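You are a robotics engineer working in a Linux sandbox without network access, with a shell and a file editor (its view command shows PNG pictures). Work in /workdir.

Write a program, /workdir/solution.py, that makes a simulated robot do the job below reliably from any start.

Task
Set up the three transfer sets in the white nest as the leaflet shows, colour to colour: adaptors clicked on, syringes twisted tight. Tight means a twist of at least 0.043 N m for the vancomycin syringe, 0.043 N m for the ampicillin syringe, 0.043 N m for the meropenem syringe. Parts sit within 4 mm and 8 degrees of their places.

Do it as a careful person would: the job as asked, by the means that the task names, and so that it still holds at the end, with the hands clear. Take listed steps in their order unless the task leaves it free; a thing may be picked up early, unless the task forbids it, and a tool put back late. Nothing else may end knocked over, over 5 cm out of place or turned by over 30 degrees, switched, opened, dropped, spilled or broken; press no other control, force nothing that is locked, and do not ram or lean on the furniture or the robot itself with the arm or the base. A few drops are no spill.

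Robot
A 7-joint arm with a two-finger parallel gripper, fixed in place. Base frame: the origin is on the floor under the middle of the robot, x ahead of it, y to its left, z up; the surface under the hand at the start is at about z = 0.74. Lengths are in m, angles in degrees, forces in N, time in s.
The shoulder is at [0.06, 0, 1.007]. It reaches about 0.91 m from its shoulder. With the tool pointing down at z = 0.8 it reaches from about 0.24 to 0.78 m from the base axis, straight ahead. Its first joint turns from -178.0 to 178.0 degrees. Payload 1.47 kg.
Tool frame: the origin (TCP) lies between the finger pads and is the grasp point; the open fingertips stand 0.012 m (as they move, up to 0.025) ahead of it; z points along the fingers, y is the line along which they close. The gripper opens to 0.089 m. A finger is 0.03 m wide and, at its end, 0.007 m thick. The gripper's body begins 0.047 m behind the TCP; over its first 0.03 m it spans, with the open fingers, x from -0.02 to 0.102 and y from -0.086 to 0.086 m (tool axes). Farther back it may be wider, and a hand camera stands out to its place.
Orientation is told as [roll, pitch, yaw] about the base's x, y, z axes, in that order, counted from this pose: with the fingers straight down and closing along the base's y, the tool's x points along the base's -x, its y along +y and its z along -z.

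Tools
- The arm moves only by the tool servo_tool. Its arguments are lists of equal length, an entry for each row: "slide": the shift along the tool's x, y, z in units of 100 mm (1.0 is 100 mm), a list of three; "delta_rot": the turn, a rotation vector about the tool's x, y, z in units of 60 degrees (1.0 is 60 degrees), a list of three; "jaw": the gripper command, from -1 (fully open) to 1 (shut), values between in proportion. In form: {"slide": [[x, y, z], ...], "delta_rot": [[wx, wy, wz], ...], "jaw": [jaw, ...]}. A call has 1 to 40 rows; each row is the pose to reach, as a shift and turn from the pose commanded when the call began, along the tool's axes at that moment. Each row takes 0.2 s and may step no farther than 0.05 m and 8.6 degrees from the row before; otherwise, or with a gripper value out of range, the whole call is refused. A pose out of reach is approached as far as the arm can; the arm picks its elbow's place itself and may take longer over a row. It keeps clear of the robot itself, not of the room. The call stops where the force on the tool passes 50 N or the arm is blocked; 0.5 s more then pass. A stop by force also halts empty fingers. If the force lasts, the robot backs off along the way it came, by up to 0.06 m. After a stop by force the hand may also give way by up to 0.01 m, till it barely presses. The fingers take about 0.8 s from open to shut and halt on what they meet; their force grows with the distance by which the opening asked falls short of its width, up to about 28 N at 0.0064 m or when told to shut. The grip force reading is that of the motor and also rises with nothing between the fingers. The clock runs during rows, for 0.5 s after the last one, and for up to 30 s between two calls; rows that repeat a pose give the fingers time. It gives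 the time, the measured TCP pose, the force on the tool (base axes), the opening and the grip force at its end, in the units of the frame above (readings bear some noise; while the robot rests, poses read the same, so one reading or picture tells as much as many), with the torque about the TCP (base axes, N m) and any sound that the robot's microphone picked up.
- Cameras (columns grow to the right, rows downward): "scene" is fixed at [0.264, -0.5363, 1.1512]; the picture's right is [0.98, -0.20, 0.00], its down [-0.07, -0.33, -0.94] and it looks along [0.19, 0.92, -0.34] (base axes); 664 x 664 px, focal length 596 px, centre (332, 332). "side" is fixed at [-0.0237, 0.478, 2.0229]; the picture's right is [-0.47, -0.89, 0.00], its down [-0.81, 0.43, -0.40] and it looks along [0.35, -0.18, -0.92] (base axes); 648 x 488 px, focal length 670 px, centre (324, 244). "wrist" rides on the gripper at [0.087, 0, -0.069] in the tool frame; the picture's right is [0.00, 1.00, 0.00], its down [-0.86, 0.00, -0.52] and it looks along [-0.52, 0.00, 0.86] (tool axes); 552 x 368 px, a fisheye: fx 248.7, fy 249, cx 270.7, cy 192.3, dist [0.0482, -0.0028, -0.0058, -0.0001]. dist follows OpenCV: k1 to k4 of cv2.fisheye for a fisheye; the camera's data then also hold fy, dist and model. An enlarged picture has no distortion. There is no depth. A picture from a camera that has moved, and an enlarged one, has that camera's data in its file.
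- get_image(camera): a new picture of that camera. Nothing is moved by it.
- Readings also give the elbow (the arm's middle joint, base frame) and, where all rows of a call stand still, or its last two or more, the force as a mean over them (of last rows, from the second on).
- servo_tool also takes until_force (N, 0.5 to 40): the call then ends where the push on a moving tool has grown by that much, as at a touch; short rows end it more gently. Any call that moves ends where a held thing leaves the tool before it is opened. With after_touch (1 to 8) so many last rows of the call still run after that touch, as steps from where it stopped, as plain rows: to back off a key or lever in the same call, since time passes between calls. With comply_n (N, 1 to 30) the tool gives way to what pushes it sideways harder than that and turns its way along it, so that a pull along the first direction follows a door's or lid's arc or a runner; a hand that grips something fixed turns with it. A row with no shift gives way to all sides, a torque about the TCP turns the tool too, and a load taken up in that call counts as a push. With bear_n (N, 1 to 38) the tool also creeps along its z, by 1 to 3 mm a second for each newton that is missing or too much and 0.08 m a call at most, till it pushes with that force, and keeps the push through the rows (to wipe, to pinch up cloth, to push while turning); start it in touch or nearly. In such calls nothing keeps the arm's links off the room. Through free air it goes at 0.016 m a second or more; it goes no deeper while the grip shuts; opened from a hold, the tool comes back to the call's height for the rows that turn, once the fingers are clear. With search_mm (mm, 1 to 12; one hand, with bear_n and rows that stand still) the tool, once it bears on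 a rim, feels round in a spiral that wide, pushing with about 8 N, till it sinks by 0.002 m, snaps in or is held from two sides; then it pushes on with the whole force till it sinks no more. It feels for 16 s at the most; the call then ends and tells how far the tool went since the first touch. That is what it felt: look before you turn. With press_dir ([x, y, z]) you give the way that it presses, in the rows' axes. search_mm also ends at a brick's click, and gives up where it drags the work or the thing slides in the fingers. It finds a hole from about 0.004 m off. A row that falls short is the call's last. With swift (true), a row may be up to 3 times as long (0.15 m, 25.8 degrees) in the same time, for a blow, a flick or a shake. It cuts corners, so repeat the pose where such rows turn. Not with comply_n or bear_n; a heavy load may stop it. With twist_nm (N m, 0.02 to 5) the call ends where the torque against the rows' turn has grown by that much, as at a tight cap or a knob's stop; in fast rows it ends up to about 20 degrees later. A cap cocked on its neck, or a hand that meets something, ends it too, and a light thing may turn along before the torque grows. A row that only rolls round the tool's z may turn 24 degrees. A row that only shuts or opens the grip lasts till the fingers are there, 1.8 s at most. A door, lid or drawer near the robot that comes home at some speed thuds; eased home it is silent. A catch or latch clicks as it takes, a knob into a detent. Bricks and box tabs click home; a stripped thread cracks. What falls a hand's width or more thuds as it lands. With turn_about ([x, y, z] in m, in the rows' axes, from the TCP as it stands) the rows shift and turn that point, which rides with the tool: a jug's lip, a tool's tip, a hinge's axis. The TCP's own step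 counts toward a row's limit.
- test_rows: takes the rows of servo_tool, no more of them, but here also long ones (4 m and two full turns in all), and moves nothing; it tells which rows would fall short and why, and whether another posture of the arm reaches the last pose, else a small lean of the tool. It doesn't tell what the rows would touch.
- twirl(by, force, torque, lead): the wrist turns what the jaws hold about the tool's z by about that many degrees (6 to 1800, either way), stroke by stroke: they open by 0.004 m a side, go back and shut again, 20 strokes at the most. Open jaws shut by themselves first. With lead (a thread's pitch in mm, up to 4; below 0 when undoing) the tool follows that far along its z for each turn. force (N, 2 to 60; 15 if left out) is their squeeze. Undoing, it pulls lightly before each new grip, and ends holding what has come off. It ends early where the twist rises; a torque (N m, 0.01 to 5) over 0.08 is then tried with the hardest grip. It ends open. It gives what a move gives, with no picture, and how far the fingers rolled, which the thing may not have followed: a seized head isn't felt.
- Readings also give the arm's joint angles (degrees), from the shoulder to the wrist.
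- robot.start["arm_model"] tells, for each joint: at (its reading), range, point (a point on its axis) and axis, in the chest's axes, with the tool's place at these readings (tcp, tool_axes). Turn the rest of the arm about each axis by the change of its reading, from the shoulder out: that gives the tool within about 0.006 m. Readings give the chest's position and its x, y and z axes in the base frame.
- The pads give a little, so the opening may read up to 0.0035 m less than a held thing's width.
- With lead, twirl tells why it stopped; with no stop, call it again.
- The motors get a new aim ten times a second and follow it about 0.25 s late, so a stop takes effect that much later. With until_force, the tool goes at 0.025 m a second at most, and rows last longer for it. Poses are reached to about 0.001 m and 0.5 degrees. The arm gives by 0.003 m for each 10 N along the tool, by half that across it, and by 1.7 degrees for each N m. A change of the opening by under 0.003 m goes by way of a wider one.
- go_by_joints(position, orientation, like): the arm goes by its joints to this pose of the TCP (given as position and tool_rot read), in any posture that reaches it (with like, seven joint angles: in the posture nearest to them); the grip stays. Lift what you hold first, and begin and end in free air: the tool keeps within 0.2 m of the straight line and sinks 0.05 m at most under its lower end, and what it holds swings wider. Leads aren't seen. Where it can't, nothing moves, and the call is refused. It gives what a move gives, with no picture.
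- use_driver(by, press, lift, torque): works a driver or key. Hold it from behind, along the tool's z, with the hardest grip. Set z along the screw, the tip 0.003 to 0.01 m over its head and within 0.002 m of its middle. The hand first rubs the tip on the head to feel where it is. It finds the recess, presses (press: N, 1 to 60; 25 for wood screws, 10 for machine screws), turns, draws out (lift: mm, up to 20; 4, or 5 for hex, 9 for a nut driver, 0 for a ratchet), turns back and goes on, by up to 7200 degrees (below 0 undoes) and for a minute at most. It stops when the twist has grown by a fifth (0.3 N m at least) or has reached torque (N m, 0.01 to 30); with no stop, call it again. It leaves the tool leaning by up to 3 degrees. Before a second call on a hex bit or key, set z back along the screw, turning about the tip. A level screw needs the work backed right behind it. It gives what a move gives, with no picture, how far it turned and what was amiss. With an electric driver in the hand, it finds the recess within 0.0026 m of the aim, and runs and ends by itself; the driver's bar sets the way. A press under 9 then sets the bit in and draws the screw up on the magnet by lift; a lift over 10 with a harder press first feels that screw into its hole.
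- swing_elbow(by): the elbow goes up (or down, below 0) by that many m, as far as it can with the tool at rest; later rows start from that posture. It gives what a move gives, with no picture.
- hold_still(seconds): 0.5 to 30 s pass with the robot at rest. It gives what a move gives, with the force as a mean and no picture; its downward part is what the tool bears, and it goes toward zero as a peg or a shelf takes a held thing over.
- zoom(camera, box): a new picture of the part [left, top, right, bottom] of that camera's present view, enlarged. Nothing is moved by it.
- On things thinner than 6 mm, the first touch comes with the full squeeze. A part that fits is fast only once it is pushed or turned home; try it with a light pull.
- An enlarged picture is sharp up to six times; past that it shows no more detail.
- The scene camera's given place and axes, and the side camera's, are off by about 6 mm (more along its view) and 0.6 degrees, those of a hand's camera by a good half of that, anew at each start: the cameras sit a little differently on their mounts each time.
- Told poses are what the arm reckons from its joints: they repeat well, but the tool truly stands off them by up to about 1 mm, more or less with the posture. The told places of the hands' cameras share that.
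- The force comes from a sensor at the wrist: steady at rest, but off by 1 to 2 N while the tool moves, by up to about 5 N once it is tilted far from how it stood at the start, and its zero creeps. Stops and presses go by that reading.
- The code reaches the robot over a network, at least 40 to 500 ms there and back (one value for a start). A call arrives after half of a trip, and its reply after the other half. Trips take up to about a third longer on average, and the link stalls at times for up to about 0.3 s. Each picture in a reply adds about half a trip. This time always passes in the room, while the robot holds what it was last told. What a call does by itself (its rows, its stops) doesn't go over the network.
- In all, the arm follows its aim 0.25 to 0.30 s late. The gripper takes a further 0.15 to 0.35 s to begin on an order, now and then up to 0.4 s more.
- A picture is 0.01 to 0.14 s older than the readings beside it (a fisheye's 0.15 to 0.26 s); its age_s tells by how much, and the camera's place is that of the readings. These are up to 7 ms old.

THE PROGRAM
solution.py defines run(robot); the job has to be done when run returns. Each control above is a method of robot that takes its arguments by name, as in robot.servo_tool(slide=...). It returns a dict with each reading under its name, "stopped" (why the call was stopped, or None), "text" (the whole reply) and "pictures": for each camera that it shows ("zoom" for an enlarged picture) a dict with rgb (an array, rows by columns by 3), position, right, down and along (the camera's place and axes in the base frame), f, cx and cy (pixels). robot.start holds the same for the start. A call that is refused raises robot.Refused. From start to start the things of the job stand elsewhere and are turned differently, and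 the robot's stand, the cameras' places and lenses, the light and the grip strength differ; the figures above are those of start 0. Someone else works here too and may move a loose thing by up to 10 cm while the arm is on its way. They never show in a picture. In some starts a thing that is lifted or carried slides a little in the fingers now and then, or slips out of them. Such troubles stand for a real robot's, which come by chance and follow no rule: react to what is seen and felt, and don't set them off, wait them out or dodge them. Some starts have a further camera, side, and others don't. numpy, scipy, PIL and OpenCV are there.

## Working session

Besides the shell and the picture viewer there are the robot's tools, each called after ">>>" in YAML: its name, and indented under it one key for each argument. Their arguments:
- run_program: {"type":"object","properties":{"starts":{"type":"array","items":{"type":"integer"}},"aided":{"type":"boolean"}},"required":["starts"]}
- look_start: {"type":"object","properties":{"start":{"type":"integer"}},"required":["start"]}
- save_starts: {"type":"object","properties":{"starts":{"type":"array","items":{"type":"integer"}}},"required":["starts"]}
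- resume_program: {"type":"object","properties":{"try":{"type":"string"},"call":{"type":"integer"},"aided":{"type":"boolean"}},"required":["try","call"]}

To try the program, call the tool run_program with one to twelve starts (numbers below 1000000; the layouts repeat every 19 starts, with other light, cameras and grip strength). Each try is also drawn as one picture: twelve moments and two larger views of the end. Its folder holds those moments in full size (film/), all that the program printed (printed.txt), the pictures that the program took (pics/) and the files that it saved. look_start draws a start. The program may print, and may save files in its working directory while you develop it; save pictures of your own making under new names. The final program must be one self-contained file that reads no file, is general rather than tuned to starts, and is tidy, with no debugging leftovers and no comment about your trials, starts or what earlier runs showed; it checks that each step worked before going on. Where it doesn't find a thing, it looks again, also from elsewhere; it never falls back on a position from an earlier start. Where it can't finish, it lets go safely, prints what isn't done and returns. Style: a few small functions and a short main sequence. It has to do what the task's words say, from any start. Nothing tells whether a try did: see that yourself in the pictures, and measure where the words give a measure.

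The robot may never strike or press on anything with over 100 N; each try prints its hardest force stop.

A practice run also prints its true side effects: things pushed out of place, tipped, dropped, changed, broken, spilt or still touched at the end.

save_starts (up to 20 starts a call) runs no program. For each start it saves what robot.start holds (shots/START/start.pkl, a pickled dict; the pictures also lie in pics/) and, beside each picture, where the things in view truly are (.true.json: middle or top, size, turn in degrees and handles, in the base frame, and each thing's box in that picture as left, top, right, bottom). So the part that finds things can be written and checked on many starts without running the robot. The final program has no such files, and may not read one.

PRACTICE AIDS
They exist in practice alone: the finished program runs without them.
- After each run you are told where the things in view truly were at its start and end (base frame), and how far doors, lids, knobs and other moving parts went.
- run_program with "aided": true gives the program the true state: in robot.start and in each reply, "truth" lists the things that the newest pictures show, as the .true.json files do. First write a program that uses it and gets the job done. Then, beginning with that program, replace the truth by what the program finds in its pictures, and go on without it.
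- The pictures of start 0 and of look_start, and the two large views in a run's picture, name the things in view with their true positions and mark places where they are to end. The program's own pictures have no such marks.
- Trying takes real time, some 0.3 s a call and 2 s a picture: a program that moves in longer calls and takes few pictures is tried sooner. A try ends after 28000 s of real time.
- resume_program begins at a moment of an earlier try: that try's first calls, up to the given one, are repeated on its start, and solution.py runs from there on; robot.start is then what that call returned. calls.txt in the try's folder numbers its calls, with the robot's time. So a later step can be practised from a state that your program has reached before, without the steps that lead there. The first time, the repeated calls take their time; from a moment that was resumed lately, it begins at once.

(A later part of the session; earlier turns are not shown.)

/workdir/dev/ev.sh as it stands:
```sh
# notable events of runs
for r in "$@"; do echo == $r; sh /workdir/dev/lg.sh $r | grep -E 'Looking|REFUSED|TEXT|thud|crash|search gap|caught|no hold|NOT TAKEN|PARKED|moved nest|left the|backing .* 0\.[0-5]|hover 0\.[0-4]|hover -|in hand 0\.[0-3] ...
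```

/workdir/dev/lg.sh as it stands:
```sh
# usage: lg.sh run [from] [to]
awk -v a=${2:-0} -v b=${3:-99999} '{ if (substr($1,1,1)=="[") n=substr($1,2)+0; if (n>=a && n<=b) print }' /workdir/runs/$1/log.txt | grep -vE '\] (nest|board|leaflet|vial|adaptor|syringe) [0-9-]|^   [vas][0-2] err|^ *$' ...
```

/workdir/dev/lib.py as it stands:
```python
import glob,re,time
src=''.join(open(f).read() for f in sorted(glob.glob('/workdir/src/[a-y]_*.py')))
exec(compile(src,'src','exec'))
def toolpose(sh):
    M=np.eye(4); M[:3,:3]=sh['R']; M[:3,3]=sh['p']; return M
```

>>> run_program:
  starts: [38,39,43,40,47,49,52,54,55,56,57,58]
  aided: true

```text
start 38: the program ran to its end; ended at 1040 s after 573 calls; force stops 0; side effects: none; picture: runs/033_start38/film.png
truly, at the start (base frame, m): vial nest middle [0.468, 0.022, 0.755], turned -176.0 degrees; open vancomycin vial middle [0.429, 0.159, 0.776], turned -133.0 degrees; open ampicillin vial middle [0.428, 0.531, 0.776], turned -113.0 degrees; open meropenem vial middle [0.551, 0.163, 0.776], turned -167.0 degrees; blue vial adaptor middle [0.333, 0.262, 0.758], turned -158.0 degrees; vancomycin syringe middle [0.625, 0.53, 0.797], turned 11.0 degrees; green vial adaptor middle [0.422, 0.423, 0.764], turned 21.0 degrees; ampicillin syringe middle [0.717, 0.473, 0.797], turned -167.0 degrees; red vial adaptor middle [0.634, 0.315, 0.761], turned 115.0 degrees; meropenem syringe middle [0.464, 0.314, 0.803], turned -169.0 degrees; transfer batch leaflet middle [0.762, 0.141, 0.873], turned -90.0 degrees
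truly, at the end (base frame, m): vial nest middle [0.468, 0.022, 0.755], turned -176.0 degrees; open vancomycin vial middle [0.543, 0.022, 0.787], turned 86.0 degrees; open ampicillin vial middle [0.469, 0.017, 0.787], turned 106.0 degrees; open meropenem vial middle [0.394, 0.012, 0.787], turned 65.0 degrees; blue vial adaptor middle [0.543, 0.022, 0.832], turned 42.0 degrees; vancomycin syringe middle [0.543, 0.022, 0.9], turned -176.0 degrees; green vial adaptor middle [0.469, 0.017, 0.832], turned -127.0 degrees; ampicillin syringe middle [0.469, 0.017, 0.9], turned 4.0 degrees; red vial adaptor middle [0.394, 0.012, 0.832], turned -179.0 degrees; meropenem syringe middle [0.394, 0.012, 0.9], turned 4.0 degrees; transfer batch leaflet middle [0.762, 0.141, 0.873], turned -90.0 degrees
573 All three sets are fitted and tight.
573 real 1510 cpu 79

start 39: the program ran to its end; ended at 912 s after 551 calls; force stops 0; side effects: none; picture: runs/033_start39/film.png
truly, at the start (base frame, m): vial nest middle [0.728, 0.012, 0.755], turned -101.0 degrees; open vancomycin vial middle [0.406, 0.124, 0.776], turned -52.0 degrees; open ampicillin vial middle [0.567, 0.092, 0.776], turned 103.0 degrees; open meropenem vial middle [0.355, 0.243, 0.782], turned 65.0 degrees; blue vial adaptor middle [0.461, 0.419, 0.758], turned -135.0 degrees; vancomycin syringe middle [0.447, 0.083, 0.797], turned 20.0 degrees; green vial adaptor middle [0.61, 0.447, 0.758], turned 99.0 degrees; ampicillin syringe middle [0.398, 0.402, 0.797], turned 43.0 degrees; red vial adaptor middle [0.525, -0.02, 0.758], turned -158.0 degrees; meropenem syringe middle [0.513, 0.378, 0.797], turned 19.0 degrees
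truly, at the end (base frame, m): vial nest middle [0.728, 0.012, 0.755], turned -101.0 degrees; open vancomycin vial middle [0.748, 0.085, 0.787], turned 105.0 degrees; open ampicillin vial middle [0.734, 0.011, 0.787], turned 35.0 degrees; open meropenem vial middle [0.72, -0.062, 0.787], turned -162.0 degrees; blue vial adaptor middle [0.748, 0.085, 0.832], turned 169.0 degrees; vancomycin syringe middle [0.748, 0.085, 0.9], turned -101.0 degrees; green vial adaptor middle [0.734, 0.011, 0.832], turned -41.0 degrees; ampicillin syringe middle [0.734, 0.011, 0.9], turned -101.0 degrees; red vial adaptor middle [0.72, -0.062, 0.832], turned -35.0 degrees; meropenem syringe middle [0.72, -0.063, 0.9], turned 79.0 degrees; transfer set board middle [0.491, 0.244, 0.763], turned -45.0 degrees
551 All three sets are fitted and tight.
551 real 1397 cpu 79

start 43: the program ran to its end; ended at 882 s after 557 calls; force stops 0; side effects: none; picture: runs/033_start43/film.png
truly, at the start (base frame, m): vial nest middle [0.569, 0.077, 0.755], turned -96.0 degrees; open vancomycin vial middle [0.391, 0.144, 0.776], turned 3.0 degrees; open ampicillin vial middle [0.298, 0.421, 0.776], turned -25.0 degrees; open meropenem vial middle [0.231, 0.351, 0.776], turned 30.0 degrees; blue vial adaptor middle [0.383, 0.298, 0.764], turned -47.0 degrees; vancomycin syringe middle [0.646, 0.245, 0.797], turned -71.0 degrees; green vial adaptor middle [0.542, 0.478, 0.758], turned 40.0 degrees; ampicillin syringe middle [0.32, 0.211, 0.797], turned -140.0 degrees; red vial adaptor middle [0.68, 0.175, 0.758], turned -26.0 degrees; meropenem syringe middle [0.388, 0.515, 0.797], turned -35.0 degrees; transfer set board middle [0.434, 0.315, 0.763], turned -45.0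 degrees
truly, at the end (base frame, m): vial nest middle [0.569, 0.077, 0.755], turned -96.0 degrees; open vancomycin vial middle [0.582, 0.151, 0.787], turned -45.0 degrees; open ampicillin vial middle [0.576, 0.077, 0.787], turned -93.0 degrees; open meropenem vial middle [0.569, 0.002, 0.787], turned -64.0 degrees; blue vial adaptor middle [0.582, 0.151, 0.832], turned -112.0 degrees; vancomycin syringe middle [0.583, 0.151, 0.9], turned 85.0 degrees; green vial adaptor middle [0.576, 0.077, 0.832], turned -114.0 degrees; ampicillin syringe middle [0.576, 0.077, 0.9], turned 85.0 degrees; red vial adaptor middle [0.569, 0.002, 0.832], turned -30.0 degrees; meropenem syringe middle [0.569, 0.002, 0.9], turned 85.0 degrees; transfer set board middle [0.434, 0.315, 0.763], turned -45.0 degrees
557 All three sets are fitted and tight.
557 real 1315 cpu 103

start 40: the program ran to its end; ended at 804 s after 480 calls; force stops 0; side effects: none; picture: runs/033_start40/film.png
truly, at the start (base frame, m): vial nest middle [0.559, -0.311, 0.755], turned -119.0 degrees; open vancomycin vial middle [0.426, 0.189, 0.776], turned -98.0 degrees; open ampicillin vial middle [0.74, 0.082, 0.776], turned 124.0 degrees; open meropenem vial middle [0.497, -0.126, 0.776], turned -178.0 degrees; blue vial adaptor middle [0.383, 0.128, 0.758], turned 87.0 degrees; vancomycin syringe middle [0.638, -0.011, 0.797], turned 146.0 degrees; green vial adaptor middle [0.561, 0.005, 0.764], turned -23.0 degrees; ampicillin syringe middle [0.514, 0.208, 0.797], turned -42.0 degrees; red vial adaptor middle [0.467, 0.054, 0.764], turned -84.0 degrees; meropenem syringe middle [0.402, -0.192, 0.797], turned 133.0 degrees; transfer batch leaflet middle [0.77, -0.2, 0.873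], turned -90.0 degrees
truly, at the end (base frame, m): vial nest middle [0.559, -0.311, 0.755], turned -119.0 degrees; open vancomycin vial middle [0.6, -0.249, 0.787], turned 145.0 degrees; open ampicillin vial middle [0.565, -0.314, 0.787], turned -96.0 degrees; open meropenem vial middle [0.528, -0.379, 0.787], turned -36.0 degrees; blue vial adaptor middle [0.6, -0.249, 0.832], turned -1.0 degrees; vancomycin syringe middle [0.6, -0.248, 0.9], turned -119.0 degrees; green vial adaptor middle [0.565, -0.314, 0.832], turned -128.0 degrees; ampicillin syringe middle [0.564, -0.314, 0.9], turned -119.0 degrees; red vial adaptor middle [0.528, -0.379, 0.832], turned 36.0 degrees; meropenem syringe middle [0.528, -0.379, 0.9], turned -119.0 degrees
480 All three sets are fitted and tight.
480 real 1195 cpu 77

start 47: the program ran to its end; ended at 927 s after 581 calls; force stops 0; side effects: none; picture: runs/033_start47/film.png
truly, at the start (base frame, m): vial nest middle [0.715, 0.017, 0.755], turned -141.0 degrees; open vancomycin vial middle [0.342, 0.343, 0.776], turned 127.0 degrees; open ampicillin vial middle [0.497, 0.115, 0.782], turned 53.0 degrees; open meropenem vial middle [0.509, 0.29, 0.782], turned -55.0 degrees; blue vial adaptor middle [0.52, 0.523, 0.758], turned -23.0 degrees; vancomycin syringe middle [0.664, 0.219, 0.797], turned 113.0 degrees; green vial adaptor middle [0.277, 0.234, 0.758], turned -112.0 degrees; ampicillin syringe middle [0.55, 0.386, 0.797], turned 116.0 degrees; red vial adaptor middle [0.54, 0.066, 0.758], turned 130.0 degrees; meropenem syringe middle [0.452, 0.187, 0.803], turned -61.0 degrees; transfer set board middle [0.492, 0.244, 0.763], turned -45.0 degrees
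truly, at the end (base frame, m): vial nest middle [0.715, 0.017, 0.755], turned -141.0 degrees; open vancomycin vial middle [0.776, 0.059, 0.787], turned -12.0 degrees; open ampicillin vial middle [0.719, 0.011, 0.787], turned 5.0 degrees; open meropenem vial middle [0.661, -0.034, 0.787], turned -148.0 degrees; blue vial adaptor middle [0.777, 0.059, 0.832], turned -119.0 degrees; vancomycin syringe middle [0.777, 0.058, 0.9], turned 39.0 degrees; green vial adaptor middle [0.719, 0.011, 0.832], turned 137.0 degrees; ampicillin syringe middle [0.72, 0.012, 0.9], turned -141.0 degrees; red vial adaptor middle [0.661, -0.034, 0.832], turned 35.0 degrees; meropenem syringe middle [0.661, -0.034, 0.9], turned -141.0 degrees; transfer set board middle [0.492, 0.244, 0.763], turned -45.0 degrees
581 All three sets are fitted and tight.
581 real 1353 cpu 90

start 49: the program ran to its end; ended at 760 s after 484 calls; force stops 0; side effects: none; picture: runs/033_start49/film.png
truly, at the start (base frame, m): vial nest middle [0.456, 0.408, 0.755], turned 146.0 degrees; open vancomycin vial middle [0.117, 0.366, 0.776], turned 179.0 degrees; open ampicillin vial middle [0.081, 0.712, 0.776], turned 36.0 degrees; open meropenem vial middle [0.018, 0.475, 0.776], turned 31.0 degrees; blue vial adaptor middle [0.356, 0.56, 0.758], turned 48.0 degrees; vancomycin syringe middle [0.013, 0.541, 0.797], turned -180.0 degrees; green vial adaptor middle [0.301, 0.409, 0.758], turned 18.0 degrees; ampicillin syringe middle [0.264, 0.526, 0.803], turned -5.0 degrees; red vial adaptor middle [0.195, 0.433, 0.764], turned -76.0 degrees; meropenem syringe middle [-0.006, 0.6, 0.797], turned 103.0 degrees; transfer set board middle [0.175, 0.52, 0.763], turned 0.0 degrees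; transfer batch leaflet middle [0.396, 0.739, 0.873], turned -1.0 degrees
truly, at the end (base frame, m): vial nest middle [0.456, 0.408, 0.755], turned 146.0 degrees; open vancomycin vial middle [0.515, 0.362, 0.787], turned 102.0 degrees; open ampicillin vial middle [0.453, 0.404, 0.787], turned 129.0 degrees; open meropenem vial middle [0.391, 0.446, 0.787], turned -121.0 degrees; blue vial adaptor middle [0.515, 0.362, 0.832], turned -30.0 degrees; vancomycin syringe middle [0.515, 0.361, 0.9], turned -34.0 degrees; green vial adaptor middle [0.453, 0.404, 0.832], turned 163.0 degrees; ampicillin syringe middle [0.453, 0.404, 0.9], turned 146.0 degrees; red vial adaptor middle [0.391, 0.446, 0.832], turned -156.0 degrees; meropenem syringe middle [0.391, 0.446, 0.9], turned -34.0 degrees; transfer set board middle [0.175, 0.52, 0.763], turned 0.0 degrees
484 All three sets are fitted and tight.
484 real 1160 cpu 84

start 52: the program ran to its end; ended at 1146 s after 611 calls; force stops 0; side effects: none; picture: runs/033_start52/film.png
truly, at the start (base frame, m): vial nest middle [0.497, 0.473, 0.755], turned -121.0 degrees; open vancomycin vial middle [0.003, 0.407, 0.78], turned -134.0 degrees; open ampicillin vial middle [0.084, 0.729, 0.776], turned 139.0 degrees; open meropenem vial middle [0.189, 0.329, 0.776], turned 97.0 degrees; blue vial adaptor middle [0.317, 0.308, 0.758], turned 156.0 degrees; vancomycin syringe middle [0.336, 0.432, 0.797], turned -51.0 degrees; green vial adaptor middle [-0.01, 0.611, 0.758], turned 102.0 degrees; ampicillin syringe middle [0.079, 0.335, 0.797], turned 177.0 degrees; red vial adaptor middle [0.272, 0.565, 0.758], turned 128.0 degrees; meropenem syringe middle [0.348, 0.561, 0.797], turned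 -7.0 degrees; transfer set board middle [0.125, 0.47, 0.763], turned 0.0 degrees
truly, at the end (base frame, m): vial nest middle [0.497, 0.473, 0.755], turned -121.0 degrees; open vancomycin vial middle [0.54, 0.535, 0.787], turned 61.0 degrees; open ampicillin vial middle [0.502, 0.469, 0.787], turned 17.0 degrees; open meropenem vial middle [0.463, 0.405, 0.787], turned -21.0 degrees; blue vial adaptor middle [0.54, 0.535, 0.832], turned 66.0 degrees; vancomycin syringe middle [0.54, 0.535, 0.9], turned 60.0 degrees; green vial adaptor middle [0.502, 0.469, 0.832], turned -79.0 degrees; ampicillin syringe middle [0.502, 0.469, 0.9], turned 59.0 degrees; red vial adaptor middle [0.463, 0.405, 0.832], turned -67.0 degrees; meropenem syringe middle [0.463, 0.405, 0.9], turned -121.0 degrees; transfer set board middle [0.125, 0.47, 0.763], turned 0.0 degrees
611 All three sets are fitted and tight.
611 real 1581 cpu 85

start 54: the program ran to its end; ended at 1056 s after 598 calls; force stops 0; side effects: none; picture: runs/033_start54/film.png
truly, at the start (base frame, m): vial nest middle [0.597, 0.15, 0.755], turned 35.0 degrees; open vancomycin vial middle [0.466, 0.328, 0.78], turned 163.0 degrees; open ampicillin vial middle [0.495, 0.194, 0.776], turned 143.0 degrees; open meropenem vial middle [0.255, 0.409, 0.782], turned -117.0 degrees; blue vial adaptor middle [0.554, 0.323, 0.758], turned -15.0 degrees; vancomycin syringe middle [0.248, 0.499, 0.797], turned -122.0 degrees; green vial adaptor middle [0.436, 0.558, 0.758], turned -122.0 degrees; ampicillin syringe middle [0.403, 0.175, 0.797], turned -120.0 degrees; red vial adaptor middle [0.358, 0.572, 0.758], turned -13.0 degrees; meropenem syringe middle [0.327, 0.275, 0.803], turned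 -70.0 degrees; transfer set board middle [0.35, 0.385, 0.763], turned -45.0 degrees; transfer batch leaflet middle [0.689, 0.398, 0.873], turned -47.0 degrees
truly, at the end (base frame, m): vial nest middle [0.597, 0.15, 0.755], turned 35.0 degrees; open vancomycin vial middle [0.532, 0.113, 0.787], turned 20.0 degrees; open ampicillin vial middle [0.593, 0.155, 0.787], turned 48.0 degrees; open meropenem vial middle [0.655, 0.199, 0.787], turned 85.0 degrees; blue vial adaptor middle [0.532, 0.113, 0.832], turned -85.0 degrees; vancomycin syringe middle [0.532, 0.113, 0.9], turned 35.0 degrees; green vial adaptor middle [0.593, 0.155, 0.832], turned 94.0 degrees; ampicillin syringe middle [0.593, 0.155, 0.9], turned 35.0 degrees; red vial adaptor middle [0.655, 0.199, 0.832], turned -159.0 degrees; meropenem syringe middle [0.655, 0.199, 0.9], turned 36.0 degrees; transfer batch leaflet middle [0.689, 0.398, 0.873], turned -47.0 degrees; transfer set board middle [0.35, 0.385, 0.763], turned -45.0 degrees
598 All three sets are fitted and tight.
598 real 1608 cpu 86

start 55: the program ran to its end; ended at 1058 s after 640 calls; force stops 0; side effects: none; picture: runs/033_start55/film.png
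truly, at the start (base frame, m): vial nest middle [0.522, -0.001, 0.755], turned 97.0 degrees; open vancomycin vial middle [0.361, 0.373, 0.776], turned -45.0 degrees; open ampicillin vial middle [0.404, 0.23, 0.78], turned 59.0 degrees; open meropenem vial middle [0.601, 0.159, 0.761], turned -169.0 degrees; blue vial adaptor middle [0.414, 0.471, 0.758], turned 2.0 degrees; vancomycin syringe middle [0.619, 0.076, 0.797], turned 159.0 degrees; green vial adaptor middle [0.415, 0.153, 0.758], turned -98.0 degrees; ampicillin syringe middle [0.408, 0.091, 0.797], turned -11.0 degrees; red vial adaptor middle [0.586, 0.486, 0.758], turned -105.0 degrees; meropenem syringe middle [0.491, 0.335, 0.803], turned -173.0 degrees
truly, at the end (base frame, m): vial nest middle [0.522, -0.001, 0.755], turned 97.0 degrees; open vancomycin vial middle [0.526, -0.076, 0.787], turned -147.0 degrees; open ampicillin vial middle [0.517, -0.002, 0.787], turned 146.0 degrees; open meropenem vial middle [0.507, 0.073, 0.787], turned 165.0 degrees; blue vial adaptor middle [0.526, -0.076, 0.832], turned -97.0 degrees; vancomycin syringe middle [0.526, -0.076, 0.9], turned 97.0 degrees; green vial adaptor middle [0.517, -0.002, 0.832], turned -2.0 degrees; ampicillin syringe middle [0.517, -0.002, 0.9], turned 97.0 degrees; red vial adaptor middle [0.507, 0.073, 0.832], turned 81.0 degrees; meropenem syringe middle [0.507, 0.073, 0.9], turned 97.0 degrees; transfer batch leaflet middle [0.77, 0.1, 0.873], turned -90.0 degrees
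640 All three sets are fitted and tight.
640 real 1647 cpu 115

start 56: the program ran to its end; ended at 1031 s after 626 calls; force stops 0; side effects: none; picture: runs/033_start56/film.png
truly, at the start (base frame, m): vial nest middle [0.351, 0.326, 0.755], turned -126.0 degrees; open vancomycin vial middle [-0.014, 0.696, 0.776], turned 169.0 degrees; open ampicillin vial middle [0.282, 0.501, 0.776], turned 120.0 degrees; open meropenem vial middle [-0.032, 0.582, 0.776], turned -158.0 degrees; blue vial adaptor middle [0.246, 0.37, 0.758], turned 6.0 degrees; vancomycin syringe middle [0.116, 0.656, 0.804], turned 40.0 degrees; green vial adaptor middle [0.208, 0.414, 0.758], turned 108.0 degrees; ampicillin syringe middle [0.195, 0.78, 0.75], turned -15.0 degrees; red vial adaptor middle [0.062, 0.482, 0.758], turned 104.0 degrees; meropenem syringe middle [0.023, 0.521, 0.797], turned -165.0 degrees; transfer set board middle [0.138, 0.597, 0.763], turned -45.0 degrees
truly, at the end (base frame, m): vial nest middle [0.351, 0.326, 0.755], turned -126.0 degrees; open vancomycin vial middle [0.4, 0.385, 0.787], turned 3.0 degrees; open ampicillin vial middle [0.356, 0.324, 0.787], turned 16.0 degrees; open meropenem vial middle [0.313, 0.262, 0.787], turned 54.0 degrees; blue vial adaptor middle [0.4, 0.385, 0.832], turned -120.0 degrees; vancomycin syringe middle [0.4, 0.385, 0.9], turned -125.0 degrees; green vial adaptor middle [0.357, 0.324, 0.832], turned -17.0 degrees; ampicillin syringe middle [0.357, 0.324, 0.9], turned -125.0 degrees; red vial adaptor middle [0.313, 0.262, 0.832], turned 70.0 degrees; meropenem syringe middle [0.313, 0.262, 0.9], turned 55.0 degrees; transfer batch leaflet middle [0.473, 0.598, 0.873], turned -40.0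 degrees
626 All three sets are fitted and tight.
626 real 1633 cpu 109

start 57: the program ran to its end; ended at 954 s after 575 calls; force stops 0; side effects: none; picture: runs/033_start57/film.png
truly, at the start (base frame, m): vial nest middle [0.468, 0.022, 0.755], turned -176.0 degrees; open vancomycin vial middle [0.429, 0.159, 0.776], turned -133.0 degrees; open ampicillin vial middle [0.428, 0.531, 0.776], turned -113.0 degrees; open meropenem vial middle [0.551, 0.163, 0.776], turned -167.0 degrees; blue vial adaptor middle [0.333, 0.262, 0.758], turned -158.0 degrees; vancomycin syringe middle [0.625, 0.53, 0.797], turned 11.0 degrees; green vial adaptor middle [0.422, 0.423, 0.764], turned 21.0 degrees; ampicillin syringe middle [0.717, 0.473, 0.797], turned -167.0 degrees; red vial adaptor middle [0.634, 0.315, 0.761], turned 115.0 degrees; meropenem syringe middle [0.464, 0.314, 0.803], turned -169.0 degrees; transfer set board middle [0.52, 0.375, 0.763], turned -90.0 degrees; transfer batch leaflet middle [0.762, 0.141, 0.873], turned -90.0 degrees
truly, at the end (base frame, m): vial nest middle [0.468, 0.022, 0.755], turned -176.0 degrees; open vancomycin vial middle [0.544, 0.021, 0.787], turned 102.0 degrees; open ampicillin vial middle [0.47, 0.016, 0.787], turned 104.0 degrees; open meropenem vial middle [0.395, 0.01, 0.787], turned 68.0 degrees; blue vial adaptor middle [0.544, 0.021, 0.832], turned 43.0 degrees; vancomycin syringe middle [0.544, 0.021, 0.9], turned -175.0 degrees; green vial adaptor middle [0.47, 0.016, 0.832], turned -124.0 degrees; ampicillin syringe middle [0.469, 0.016, 0.9], turned 5.0 degrees; red vial adaptor middle [0.395, 0.01, 0.832], turned -178.0 degrees; meropenem syringe middle [0.395, 0.01, 0.9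], turned 5.0 degrees; transfer batch leaflet middle [0.762, 0.141, 0.873], turned -90.0 degrees
575 All three sets are fitted and tight.
575 real 1426 cpu 80

start 58: the program ran to its end; ended at 974 s after 545 calls; force stops 0; side effects: none; picture: runs/033_start58/film.png
truly, at the start (base frame, m): vial nest middle [0.728, 0.012, 0.755], turned -101.0 degrees; open vancomycin vial middle [0.406, 0.124, 0.776], turned -52.0 degrees; open ampicillin vial middle [0.567, 0.092, 0.776], turned 103.0 degrees; open meropenem vial middle [0.355, 0.243, 0.782], turned 65.0 degrees; blue vial adaptor middle [0.461, 0.419, 0.758], turned -135.0 degrees; vancomycin syringe middle [0.447, 0.083, 0.797], turned 20.0 degrees; green vial adaptor middle [0.61, 0.447, 0.758], turned 99.0 degrees; ampicillin syringe middle [0.398, 0.402, 0.797], turned 43.0 degrees; red vial adaptor middle [0.525, -0.02, 0.758], turned -158.0 degrees; meropenem syringe middle [0.513, 0.378, 0.797], turned 19.0 degrees; transfer set board middle [0.491, 0.244, 0.763], turned -45.0 degrees; transfer batch leaflet middle [0.812, 0.264, 0.873], turned -44.0 degrees
truly, at the end (base frame, m): vial nest middle [0.728, 0.012, 0.755], turned -101.0 degrees; open vancomycin vial middle [0.749, 0.084, 0.787], turned -94.0 degrees; open ampicillin vial middle [0.734, 0.011, 0.787], turned 50.0 degrees; open meropenem vial middle [0.72, -0.062, 0.787], turned 11.0 degrees; blue vial adaptor middle [0.749, 0.084, 0.832], turned 169.0 degrees; vancomycin syringe middle [0.749, 0.085, 0.9], turned -101.0 degrees; green vial adaptor middle [0.734, 0.011, 0.832], turned -46.0 degrees; ampicillin syringe middle [0.735, 0.011, 0.9], turned -101.0 degrees; red vial adaptor middle [0.72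, -0.062, 0.832], turned 161.0 degrees; meropenem syringe middle [0.72, -0.062, 0.9], turned -101.0 degrees; transfer set board middle [0.491, 0.244, 0.763], turned -45.0 degrees
545 All three sets are fitted and tight.
545 real 1428 cpu 81
```

```bash
cd /workdir; W=130 sh dev/ev.sh $(ls runs | grep ^033)
```

```text
== 033_start38
77 p22 touch gap 0.0178
77 p22 TEXT mean force: [-0.49, -0.1, 5.45] | joint angles: [2.6, -9.0, -0.5, 157.7, -0.6, 29.8, -6.7] | the tool went since the f
78 p22 * servo_tool stopped in row 3: it sank and bears again, or is held from two sides; the commanded pose is now the measured o
78 p22 search gap 0.0004 [-0.0002 0.0009]
116 p32 touch gap 0.0186
116 p32 TEXT mean force: [-0.88, -0.08, 4.92] | joint angles: [2.3, 4.3, 0.4, 142.2, -0.9, 32.8, 0.9] | the tool went since the fi
117 p32 * servo_tool stopped in row 3: it sank and bears again, or is held from two sides; the commanded pose is now the measured 
117 p32 search gap 0.0005 [-0.0013 0.0007]
268 p72 moved nest err [-0.3 1.3] yaw 0.1 at [0.468 0.022]
483 p102 in hand 0.27 [-0. 0. 0.] -0.1
== 033_start39
== 033_start40
== 033_start43
95 p28 hover -0.0
102 p30 backing ('vial', 0) 0.01
108 p32 backing ('vial', 0) 0.0
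108 p32 Looking again: the blue vial is not where it was thought to be.
146 p45 moved nest err [2. -0.5] yaw 0.4 at [0.569 0.077]
156 p48 moved nest err [1.3 -0.7] yaw 0.7 at [0.569 0.077]
== 033_start47
238 p64 no hold [-0.2966 -0.3324 -0.0707] 0.0287
239 p64 Looking again: the fingers did not get hold of the green adaptor.
278 p77 moved nest err [3.3 -0.1] yaw -0.2 at [0.715 0.017]
288 p80 moved nest err [0.7 -0.2] yaw -0.1 at [0.715 0.017]
== 033_start49
== 033_start52
149 p40 touch gap 0.0179
149 p40 TEXT mean force: [-1.82, -0.46, 3.04] | joint angles: [46.8, 33.9, 0.3, 102.2, -4.2, 28.5, 10.8] | the tool went since the
150 p40 * servo_tool stopped in row 3: it sank and bears again, or is held from two sides; the commanded pose is now the measured 
150 p40 search gap 0.0006 [-0.0012 -0.0003]
374 p80 TEXT joint angles: [62.5, 60.1, -24.7, 26.0, 2.1, 90.2, 74.2] | out of reach, approached as far as the arm can: row 4 (row
== 033_start54
61 p19 hover -0.0
68 p21 NOT TAKEN ('vial', 2)
== 033_start55
85 p24 touch gap 0.0177
85 p24 TEXT mean force: [-0.82, 0.07, 3.61] | joint angles: [-8.7, 14.0, -0.5, 127.8, 0.2, 37.9, -6.7] | the tool went since the f
86 p24 * servo_tool stopped in row 3: it sank and bears again, or is held from two sides; the commanded pose is now the measured o
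86 p24 search gap -0.0001 [-0.0005 0.0006]
141 p39 grasp ('vial', 2) 16.97 (90, 0.042)
161 p41 PARKED
186 p47 touch gap 0.0180
186 p47 TEXT mean force: [-1.01, 0.26, 6.26] | joint angles: [27.9, 30.5, 0.0, 108.5, -37.2, 75.0, -32.6] | the tool went since th
187 p47 * servo_tool stopped in row 3: it sank and bears again, or is held from two sides; the commanded pose is now the measured 
187 p47 search gap -0.0004 [-0.0018 0.0008]
291 p72 * go_by_joints the held thing left the tool; the commanded pose is now the measured one thud [-0.7, -0.5, 1.4] 
291 p72 Looking again: the arm did not arrive (the held thing left the tool; the commanded pose is now the measured one).
329 p85 moved nest err [0.2 0.2] yaw 0.0 at [0.522 -0.001]
339 p88 moved nest err [0.7 0.3] yaw -0.0 at [0.522 -0.001]
361 p94 grasp ('adaptor', 2) 19.99 (105, 0.029)
375 p96 in hand 0.36 [0.3 0.1 -0.] 0.0
380 p96 PARKED
407 p101 click None 0.0010 [1.7 1.2 21.5]
581 p137 touch gap 0.0034
581 p137 TEXT mean force: [-1.72, -0.03, 8.54] | joint angles: [15.5, -3.4, -6.0, 124.9, -0.5, 57.0, -42.0] | the tool went since 
582 p137 * servo_tool stopped in row 3: it sank and bears again, or is held from two sides; the commanded pose is now the measured
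582 p137 search gap 0.0023 [-0.0011 0.0003]
== 033_start56
394 p91 touch gap -0.0021
479 p101 grasp ('syringe', 1) 20.81 (110, 0.021)
500 p104 PARKED
529 p110 touch gap 0.0029
529 p110 TEXT mean force: [-0.95, -1.53, 7.49] | joint angles: [17.1, 28.9, 1.7, 106.4, 49.8, 97.7, 36.2] | the tool went since th
531 p110 search gap -0.0010 [-0. 0.0008]
== 033_start57
483 p100 in hand 0.27 [0.1 -0. 0.] 0.2
== 033_start58
322 p79 TEXT joint angles: [23.8, 61.8, -35.8, 24.4, 11.0, 95.6, 82.3] | out of reach, approached as far as the arm can: row 4 (ro
344 p79 TEXT joint angles: [23.1, 63.1, -37.3, 20.8, 12.7, 97.3, 82.4] | out of reach, approached as far as the arm can: row 4 (ro
389 p89 touch gap 0.0021
389 p89 TEXT mean force: [-0.55, 0.62, 6.58] | joint angles: [-3.8, 43.2, 2.1, 60.1, 9.2, 75.1, -83.9] | the tool went since the f
391 p89 search gap 0.0015 [-0.0014 0.0006]
```

```bash
cd /workdir; for r in $(ls runs | grep ^033); do echo "== $r"; grep -E 'stroke' runs/$r/log.txt | sed -E 's/.*stroke ([0-9]+) ([0-9]+) twist ([-0-9.]+) ([-0-9]+).*/\4:\3/' | tr '\n' ' '; echo; done; cat runs/033_start38/printed.txt | head -30
```

```text
== 033_start38
30:0.011 184:-0.0 210:0.021 364:0.01 390:0.009 544:0.101 569:0.101 30:0.047 184:0.03 209:0.021 363:0.01 389:0.0 543:0.111 569:0.12 34:0.013 179:0.02 333:-0.001 359:0.001 512:0.082 538:0.1 
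== 033_start39
124:0.01 165:-0.019 319:0.014 345:-0.001 498:0.081 524:0.078 169:-0.02 180:0.01 349:0.02 360:0.021 528:0.11 539:0.103 135:-0.011 314:0.009 494:0.071 674:0.139 
== 033_start40
105:-0.0 286:0.011 465:0.12 645:0.1 135:0.02 316:0.01 495:0.119 135:0.0 315:0.008 494:0.088 
== 033_start43
135:-0.01 315:0.01 495:0.09 135:0.01 316:0.01 495:0.11 135:0.0 315:0.009 495:0.119 
== 033_start47
34:0.019 150:0.004 243:0.013 329:0.005 423:0.021 509:0.111 165:-0.001 345:-0.001 525:0.11 164:0.0 344:0.001 524:0.107 
== 033_start49
105:0.01 286:0.009 465:0.139 645:0.11 135:0.02 315:0.009 494:0.12 134:0.02 314:0.01 495:0.109 
== 033_start52
49:0.01 158:0.028 180:0.017 259:0.014 353:0.03 359:-0.01 438:0.043 532:0.122 539:0.071 15:-0.001 184:0.001 195:-0.001 364:0.001 375:0.0 544:0.09 555:0.11 15:0.01 184:0.019 196:0.01 365:0.01 375:0.01 544:0.11 555:0.069 
== 033_start54
15:0.01 184:0.001 195:0.009 363:0.01 374:0.02 543:0.099 553:0.088 15:0.001 184:0.02 195:0.019 364:0.01 375:0.01 544:0.11 555:0.11 15:0.01 184:0.02 195:0.01 363:0.01 374:0.01 543:0.111 554:0.11 
== 033_start55
105:0.01 285:-0.001 465:0.111 644:0.139 135:0.01 315:0.008 495:0.121 135:0.011 314:0.019 494:0.109 
== 033_start56
14:0.02 183:0.03 194:0.0 363:0.009 373:0.021 542:0.127 553:0.109 31:0.011 185:0.021 210:0.0 364:0.02 391:0.02 545:0.12 570:0.09 0:0.073 169:0.01 180:0.02 349:0.0 360:0.01 529:0.1 539:0.129 
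== 033_start57
30:0.02 184:0.009 210:0.0 363:0.008 390:0.01 543:0.119 569:0.13 30:0.038 184:0.009 210:-0.001 364:0.01 390:0.019 543:0.14 569:0.11 34:0.007 181:0.0 335:0.009 360:0.0 514:0.079 540:0.12 
== 033_start58
124:0.022 165:0.003 319:0.018 345:0.004 499:0.083 524:0.091 154:0.031 181:-0.013 350:0.017 361:0.024 530:0.101 540:0.112 135:-0.0 315:0.0 495:0.1 
573 All three sets are fitted and tight.
573 real 1510 cpu 79
```

```bash
cd /workdir/dev; cat sim2.py; grep -v ' OK' /tmp/s2.txt | cut -c1-200 | head -40
```

```text
from sim import *
def drop(n,seed):
    rng=np.random.default_rng(seed); J=make(n); kind=KINDS[seed%3]; key=(kind,int(rng.integers(3)))
    for k in PARTS:
        if KINDS.index(k[0])<KINDS.index(kind) or (k[0]==kind and k!=key and rng.random()<0.5):
            J.parts[k]=J.home(k); J.done.add(k); J.tightened[k]=1
    a,b=J.parts.pop(key)[:3,3],J.hole(key[1])
    for _ in range(300):
        p=a+(b-a)*rng.random()+rng.normal(size=3)*0.05; t={'vial':90,'adaptor':rng.choice([116,116,116,0]),'syringe':89}[kind]
        W=pose(z=rng.uniform(0,360),y=t)@pose(z=90); W[:3,3]=p*[1,1,0]-centre(kind,W)*[1,1,0]
        W[2,3]+=TABLE-lowest(kind,W[:3,3],W[:3,2])
        if J.clearance(apply(W,part_points(kind))+0.001*UP).min()>-0.002 and np.linalg.norm((p-SHOULDER)[:2])>0.3: break
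    J.parts[key]=W
    for k in PARTS:
        if k!=key and k not in J.done and KINDS.index(k[0])>=KINDS.index(kind): pass
    def work():
        while key not in J.done and J.steps<12 and not J.is_home(key):
            J.steps+=1; J.advance(key)
        if J.is_home(key): J.done=set(PARTS)
    J.work=work
    go(J,f'{n} {seed} {key} at {centre(kind,W)[:2]} lean {t} gap {J.clearance(apply(W,part_points(kind))*[1,1,0]+0.76*UP,[key]).clip(0,0.02).min()/MM:.0f}')
if __name__=='__main__':
    for seed in range(int(sys.argv[1]),int(sys.argv[2])): drop(sorted(L)[seed//3%len(L)],seed)
0 0 ('vial', 2) at [0.521 0.182] lean 90 gap 20 ok 1s 6 v2:45
0 1 ('adaptor', 1) at [0.462 0.201] lean 0 gap 20 ok 1s 4 a1:0
0 2 ('syringe', 2) at [0.43  0.215] lean 89 gap 14 ok 1s 6 s2:70 ~0
1 3 ('vial', 2) at [0.605 0.041] lean 90 gap 8 ok 1s 5 v2:45
1 4 ('adaptor', 2) at [ 0.459 -0.023] lean 0 gap 20 ok 1s 4 a2:0
1 5 ('syringe', 2) at [ 0.613 -0.022] lean 89 gap 20 ok 1s 5 s2:70 ~0
2 6 ('vial', 1) at [ 0.542 -0.167] lean 90 gap 18 ok 7s 11 v1:60 park v1:0
2 7 ('adaptor', 2) at [ 0.458 -0.094] lean 116 gap 14 ok 6s 10 a2:105 park a2:60
2 8 ('syringe', 2) at [ 0.385 -0.35 ] lean 89 gap 20 ok 1s 5 s2:70 ~0
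3 9 ('vial', 1) at [0.326 0.495] lean 90 gap 14 ok 1s 5 v1:60
3 10 ('adaptor', 2) at [0.289 0.429] lean 0 gap 20 ok 1s 6 a2:0
3 11 ('syringe', 0) at [0.4   0.527] lean 89 gap 12 ok 1s 7 s0:90 ~0
4 12 ('vial', 1) at [0.518 0.088] lean 90 gap 1 ok 1s 7 v1:60
4 13 ('adaptor', 2) at [0.7   0.198] lean 0 gap 11 ok 1s 4 a2:0
4 14 ('syringe', 0) at [0.494 0.174] lean 89 gap 9 ok 1s 6 s0:70 ~0
5 15 ('vial', 2) at [0.263 0.312] lean 90 gap 14 ok 1s 6 v2:45
5 16 ('adaptor', 1) at [0.513 0.41 ] lean 116 gap 14 ok 7s 12 a1:105 park a1:60
5 17 ('syringe', 2) at [0.369 0.56 ] lean 89 gap 20 ok 1s 6 s2:90 ~0
6 18 ('vial', 2) at [0.116 0.774] lean 90 gap 10 ok 7s 11 v2:60 park v2:0
6 19 ('adaptor', 1) at [0.403 0.499] lean 116 gap 8 TROUBLE the green adaptor can't be reached 24s 27 s0:0 park s2:0 park a0:0 park
6 20 ('syringe', 2) at [0.333 0.496] lean 89 gap 20 ok 1s 7 s2:70 ~0
7 21 ('vial', 0) at [0.703 0.125] lean 90 gap 20 ok 10s 9 v0:90 park v0:45
7 22 ('adaptor', 2) at [0.374 0.19 ] lean 116 gap 14 ok 7s 12 a2:105 park a2:60
7 23 ('syringe', 0) at [0.412 0.549] lean 89 gap 20 ok 1s 5 s0:70 ~0
8 24 ('vial', 1) at [ 0.475 -0.076] lean 90 gap 20 ok 1s 5 v1:75
8 25 ('adaptor', 1) at [0.634 0.347] lean 116 gap 1 TROUBLE the green adaptor can't be reached 1s 4 
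8 26 ('syringe', 2) at [0.375 0.131] lean 89 gap 17 ok 1s 5 s2:70 ~0
9 27 ('vial', 0) at [0.663 0.07 ] lean 90 gap 4 ok 9s 12 v0:113 park v0:30
9 28 ('adaptor', 1) at [0.305 0.273] lean 0 gap 20 ok 1s 4 a1:0
9 29 ('syringe', 2) at [0.542 0.009] lean 89 gap 20 ok 1s 5 s2:70 ~0
10 30 ('vial', 0) at [0.605 0.219] lean 90 gap 0 TROUBLE the blue vial can't be reached 6s 8 a2:10 park
10 31 ('adaptor', 1) at [0.52  0.182] lean 116 gap 9 TROUBLE the green adaptor can't be reached 6s 8 s1:0 park
10 32 ('syringe', 2) at [0.459 0.204] lean 89 gap 18 ok 1s 5 s2:70 ~0
11 33 ('vial', 2) at [0.042 0.416] lean 90 gap 14 ok 6s 10 v2:75 park v2:0
11 34 ('adaptor', 0) at [0.442 0.498] lean 116 gap 3 TROUBLE the blue adaptor can't be reached 17s 21 a1:0 park s1:0 park
11 35 ('syringe', 0) at [0.016 0.494] lean 89 gap 14 ok 2s 6 s0:70 ~0
12 36 ('vial', 1) at [0.685 0.22 ] lean 90 gap 8 TROUBLE the green vial can't be reached 13s 10 s0:0 park
12 37 ('adaptor', 0) at [0.631 0.272] lean 116 gap 20 ok 14s 16 a0:105 park a0:60
12 38 ('syringe', 0) at [0.635 0.239] lean 89 gap 16 ok 2s 5 s0:90 ~0
13 39 ('vial', 2) at [0.621 0.166] lean 90 gap 14 ok 1s 6 v2:45
```

```bash
cd /workdir/dev; cat sim.py; sh lg.sh 033_start55 270 420 | cut -c1-150
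```

```text
from lib import *
import lib,pickle,sys
np.set_printoptions(precision=3,suppress=True,linewidth=200)
LOG=[]
lib.print=lambda *a:None
lib.refit=lambda key,starts,*a,**k:(starts[0],1)
lib.support=lambda *a:1
lib.edge_votes=lambda *a:np.ones(100)
lib.fit=lambda k,w,*a,**kw:w
class Robot:
    Refused=KeyError
    def __init__(s,n): s.start=pickle.load(open(f'/workdir/shots/{n}/start.pkl','rb'))
    def hold_still(s,**k): return s.start
class FakeArm(Arm):
    def rest(s): pass
    def at(s,goal):
        q,ok=s.solve(goal[None]); s.tool=goal.copy(); s.joints=q[0]
        if not ok[0] and (np.linalg.norm(s.forward(q)[0][0,:3,3]-goal[:3,3])>0.003 or abs(q[0,6])>172): LOG.append('!reach')
    def move(s,goal,step=0,until_force=0):
        s.at(shifted(goal,0.013*UP) if until_force==3 else goal)
    def swing(s,goal,j): s.at(goal); s.swings+=1
    def grip(s,o): s.opening=o or s.job.next_width
    def press(s,goals,force,sink=0,**k):
        for g in goals[::3]: s.at(g)
        s.at(shifted(goals[-1],-0.0055*UP*(force==22))); return {'heard':'snap'}
    def unload(s): pass
lib.Arm=FakeArm
class Sim(Job):
    def view_of(s,*a): pass
    def view_of_nest(s,*a): pass
    def check_hold(s): return False
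    def inspect(s,key):
        for t in s.vantages(anchor(key[0],s.parts[key]),2,0.11,s.stack(key[1]) if s.in_nest(key) else [key]): s.arm.opening=0.06; s.travel(t)
        return []
    def close_on(s,key,tool,width):
        s.next_width=width; Job.close_on(s,key,tool,width)
    def take(s,key,g,v): LOG.append(f'{key[0][0]}{key[1]}:{180-lean(g.held):.0f}'); return Job.take(s,key,g,v)
    def park(s,*a): Job.park(s,*a); LOG.append('park')
    def stroke(s,arc,f):
        k=s.key; a=s.turned[k]; Job.stroke(s,arc,f); LOG.append(f'~{s.turned[k]-a:.0f}'); return 0.1*(s.turned[k]>450)
L=pickle.load(open('/workdir/dev/layouts.pk','rb'))
def make(n):
    J=Sim(Robot(n)); J.arm.job=J; J.arm.swings=0; J.arm.reply={"stopped":None}; J.turn=collections.Counter(); J.fixtures,J.parts=dict(L[n][0]),dict(L[n][1])
    for k,w in J.parts.items():
        if lean(w)<8: J.parts[k]=pose(w[:3,3],z=bearing(w[:3,0]))
        low=lowest(k[0],J.parts[k][:3,3],J.parts[k][:3,2]); J.parts[k]=shifted(J.parts[k],(np.clip(low,TABLE,TABLE+0.006)-low)*UP)
    J.ground+=[w[:3,3] for w in J.parts.values()]+[p for w in J.fixtures.values() for p in apply(w,grid([-0.1,0.1],[-0.04,0.04],[0]))]
    J.arm.at(pose(SHOULDER+0.4*heading(bearing(J.fixtures['nest'][:3,3]-SHOULDER))+1.06*UP,z=bearing(J.fixtures['nest'][:3,3]-SHOULDER),x=180))
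    return J
def go(J,tag):
    LOG.clear(); t0=time.time(); res='ok'
    try: J.work(); res='ok' if len(J.done)==9 else 'STEPS'
    except Trouble as e: res='TROUBLE '+str(e)
    print(tag,res,f'{time.time()-t0:.0f}s',J.arm.swings,' '.join(LOG)[:260],flush=True)
if __name__=='__main__':
    for n in map(int,sys.argv[1:]): go(make(n),n)
275 p69 nest votes 784 783 849 [-0.3 -0.]
275 p69 backing ('adaptor', 1) 0.83
275 p69 INSPECT a1 err [1.3 -0.2 -0.3] lean 0.8/1
281 p71 backing ('adaptor', 2) 0.83
281 p71 INSPECT a2 err [-0.3 0.4 0.2] lean 0.1/0
281 p71 grasp ('adaptor', 2) 0.32 (0, 0.015)
285 p72 hover 0.8
290 p72 TAKEN a2 err [-0.1 1. 0.] lean 0.1/0 w 0.0147 held [-0.0003 0. 0.0436] 180.0
291 p72 * go_by_joints the held thing left the tool; the commanded pose is now the measured one thud [-0.7, -0.5, 1.4] 
291 p72 Looking again: the arm did not arrive (the held thing left the tool; the commanded pose is now the measured one).
329 p85 moved nest err [0.2 0.2] yaw 0.0 at [0.522 -0.001]
339 p88 nest support 0.91
339 p88 moved nest err [0.7 0.3] yaw -0.0 at [0.522 -0.001]
339 p88 NEST nest err [0.7 0.3] yaw -0.0 at [0.522 -0.001]
345 p90 review ('adaptor', 2) 0.1
345 p90 review ('vial', 2) 0.81
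345 p90 SURVEY mount [0.0028 0.0002 0.0011 0.0027 -0.0028 -0.0113] nest [0.5227 -0.0007] 96.96 [0.522, -0.001, 0.755] 97.0 
353 p92 backing ('adaptor', 2) 0.71
353 p92 INSPECT a2 err [-0.4 0.8 -0.2] lean 115.7/116
361 p94 backing ('adaptor', 2) 0.65
361 p94 INSPECT a2 err [-0.4 0.9 -0.1] lean 114.5/116
361 p94 grasp ('adaptor', 2) 19.99 (105, 0.029)
366 p95 hover 0.72
371 p95 TAKEN a2 err [0.5 0.3 -0.2] lean 114.5/116 w 0.0288 held [0.0077 0. 0.015] 75.0
375 p96 in hand 0.36 [0.3 0.1 -0.] 0.0
375 p96 HOLD a2 err [-0.2 1. -0.2] lean 90.2/92 q [47.7 53.2 -0.5 58.3 8.3 81.2 29.9]
380 p96 PARKED
387 p98 backing ('adaptor', 2) 0.76
387 p98 INSPECT a2 err [0.1 0.4 0.1] lean 115.4/116
387 p98 grasp ('adaptor', 2) 3.73 (75, 0.029)
391 p99 hover 0.73
396 p99 TAKEN a2 err [0.6 0.3 -0.3] lean 115.8/116 w 0.0288 held [-0.0069 0. 0.0188] 104.9
400 p100 in hand 0.71 [0.2 -0.1 0.4] 0.0
400 p100 HOLD a2 err [0.1 0.3 -1.4] lean 0.0/0 q [33.9 52.8 -2.4 75.6 -39.6 115.6 147.]
406 p101 touch gap 0.0003
407 p101 click None 0.0010 [1.7 1.2 21.5]
408 p101 unloaded 0.0012 [-0.5 -0.3 2.9]
420 p105 nest votes 715 699 766 [-0.5 0.]
420 p105 backing ('adaptor', 2) 0.84
420 p105 INSPECT a2 err [0.7 1. -0.6] lean 0.5/1
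```

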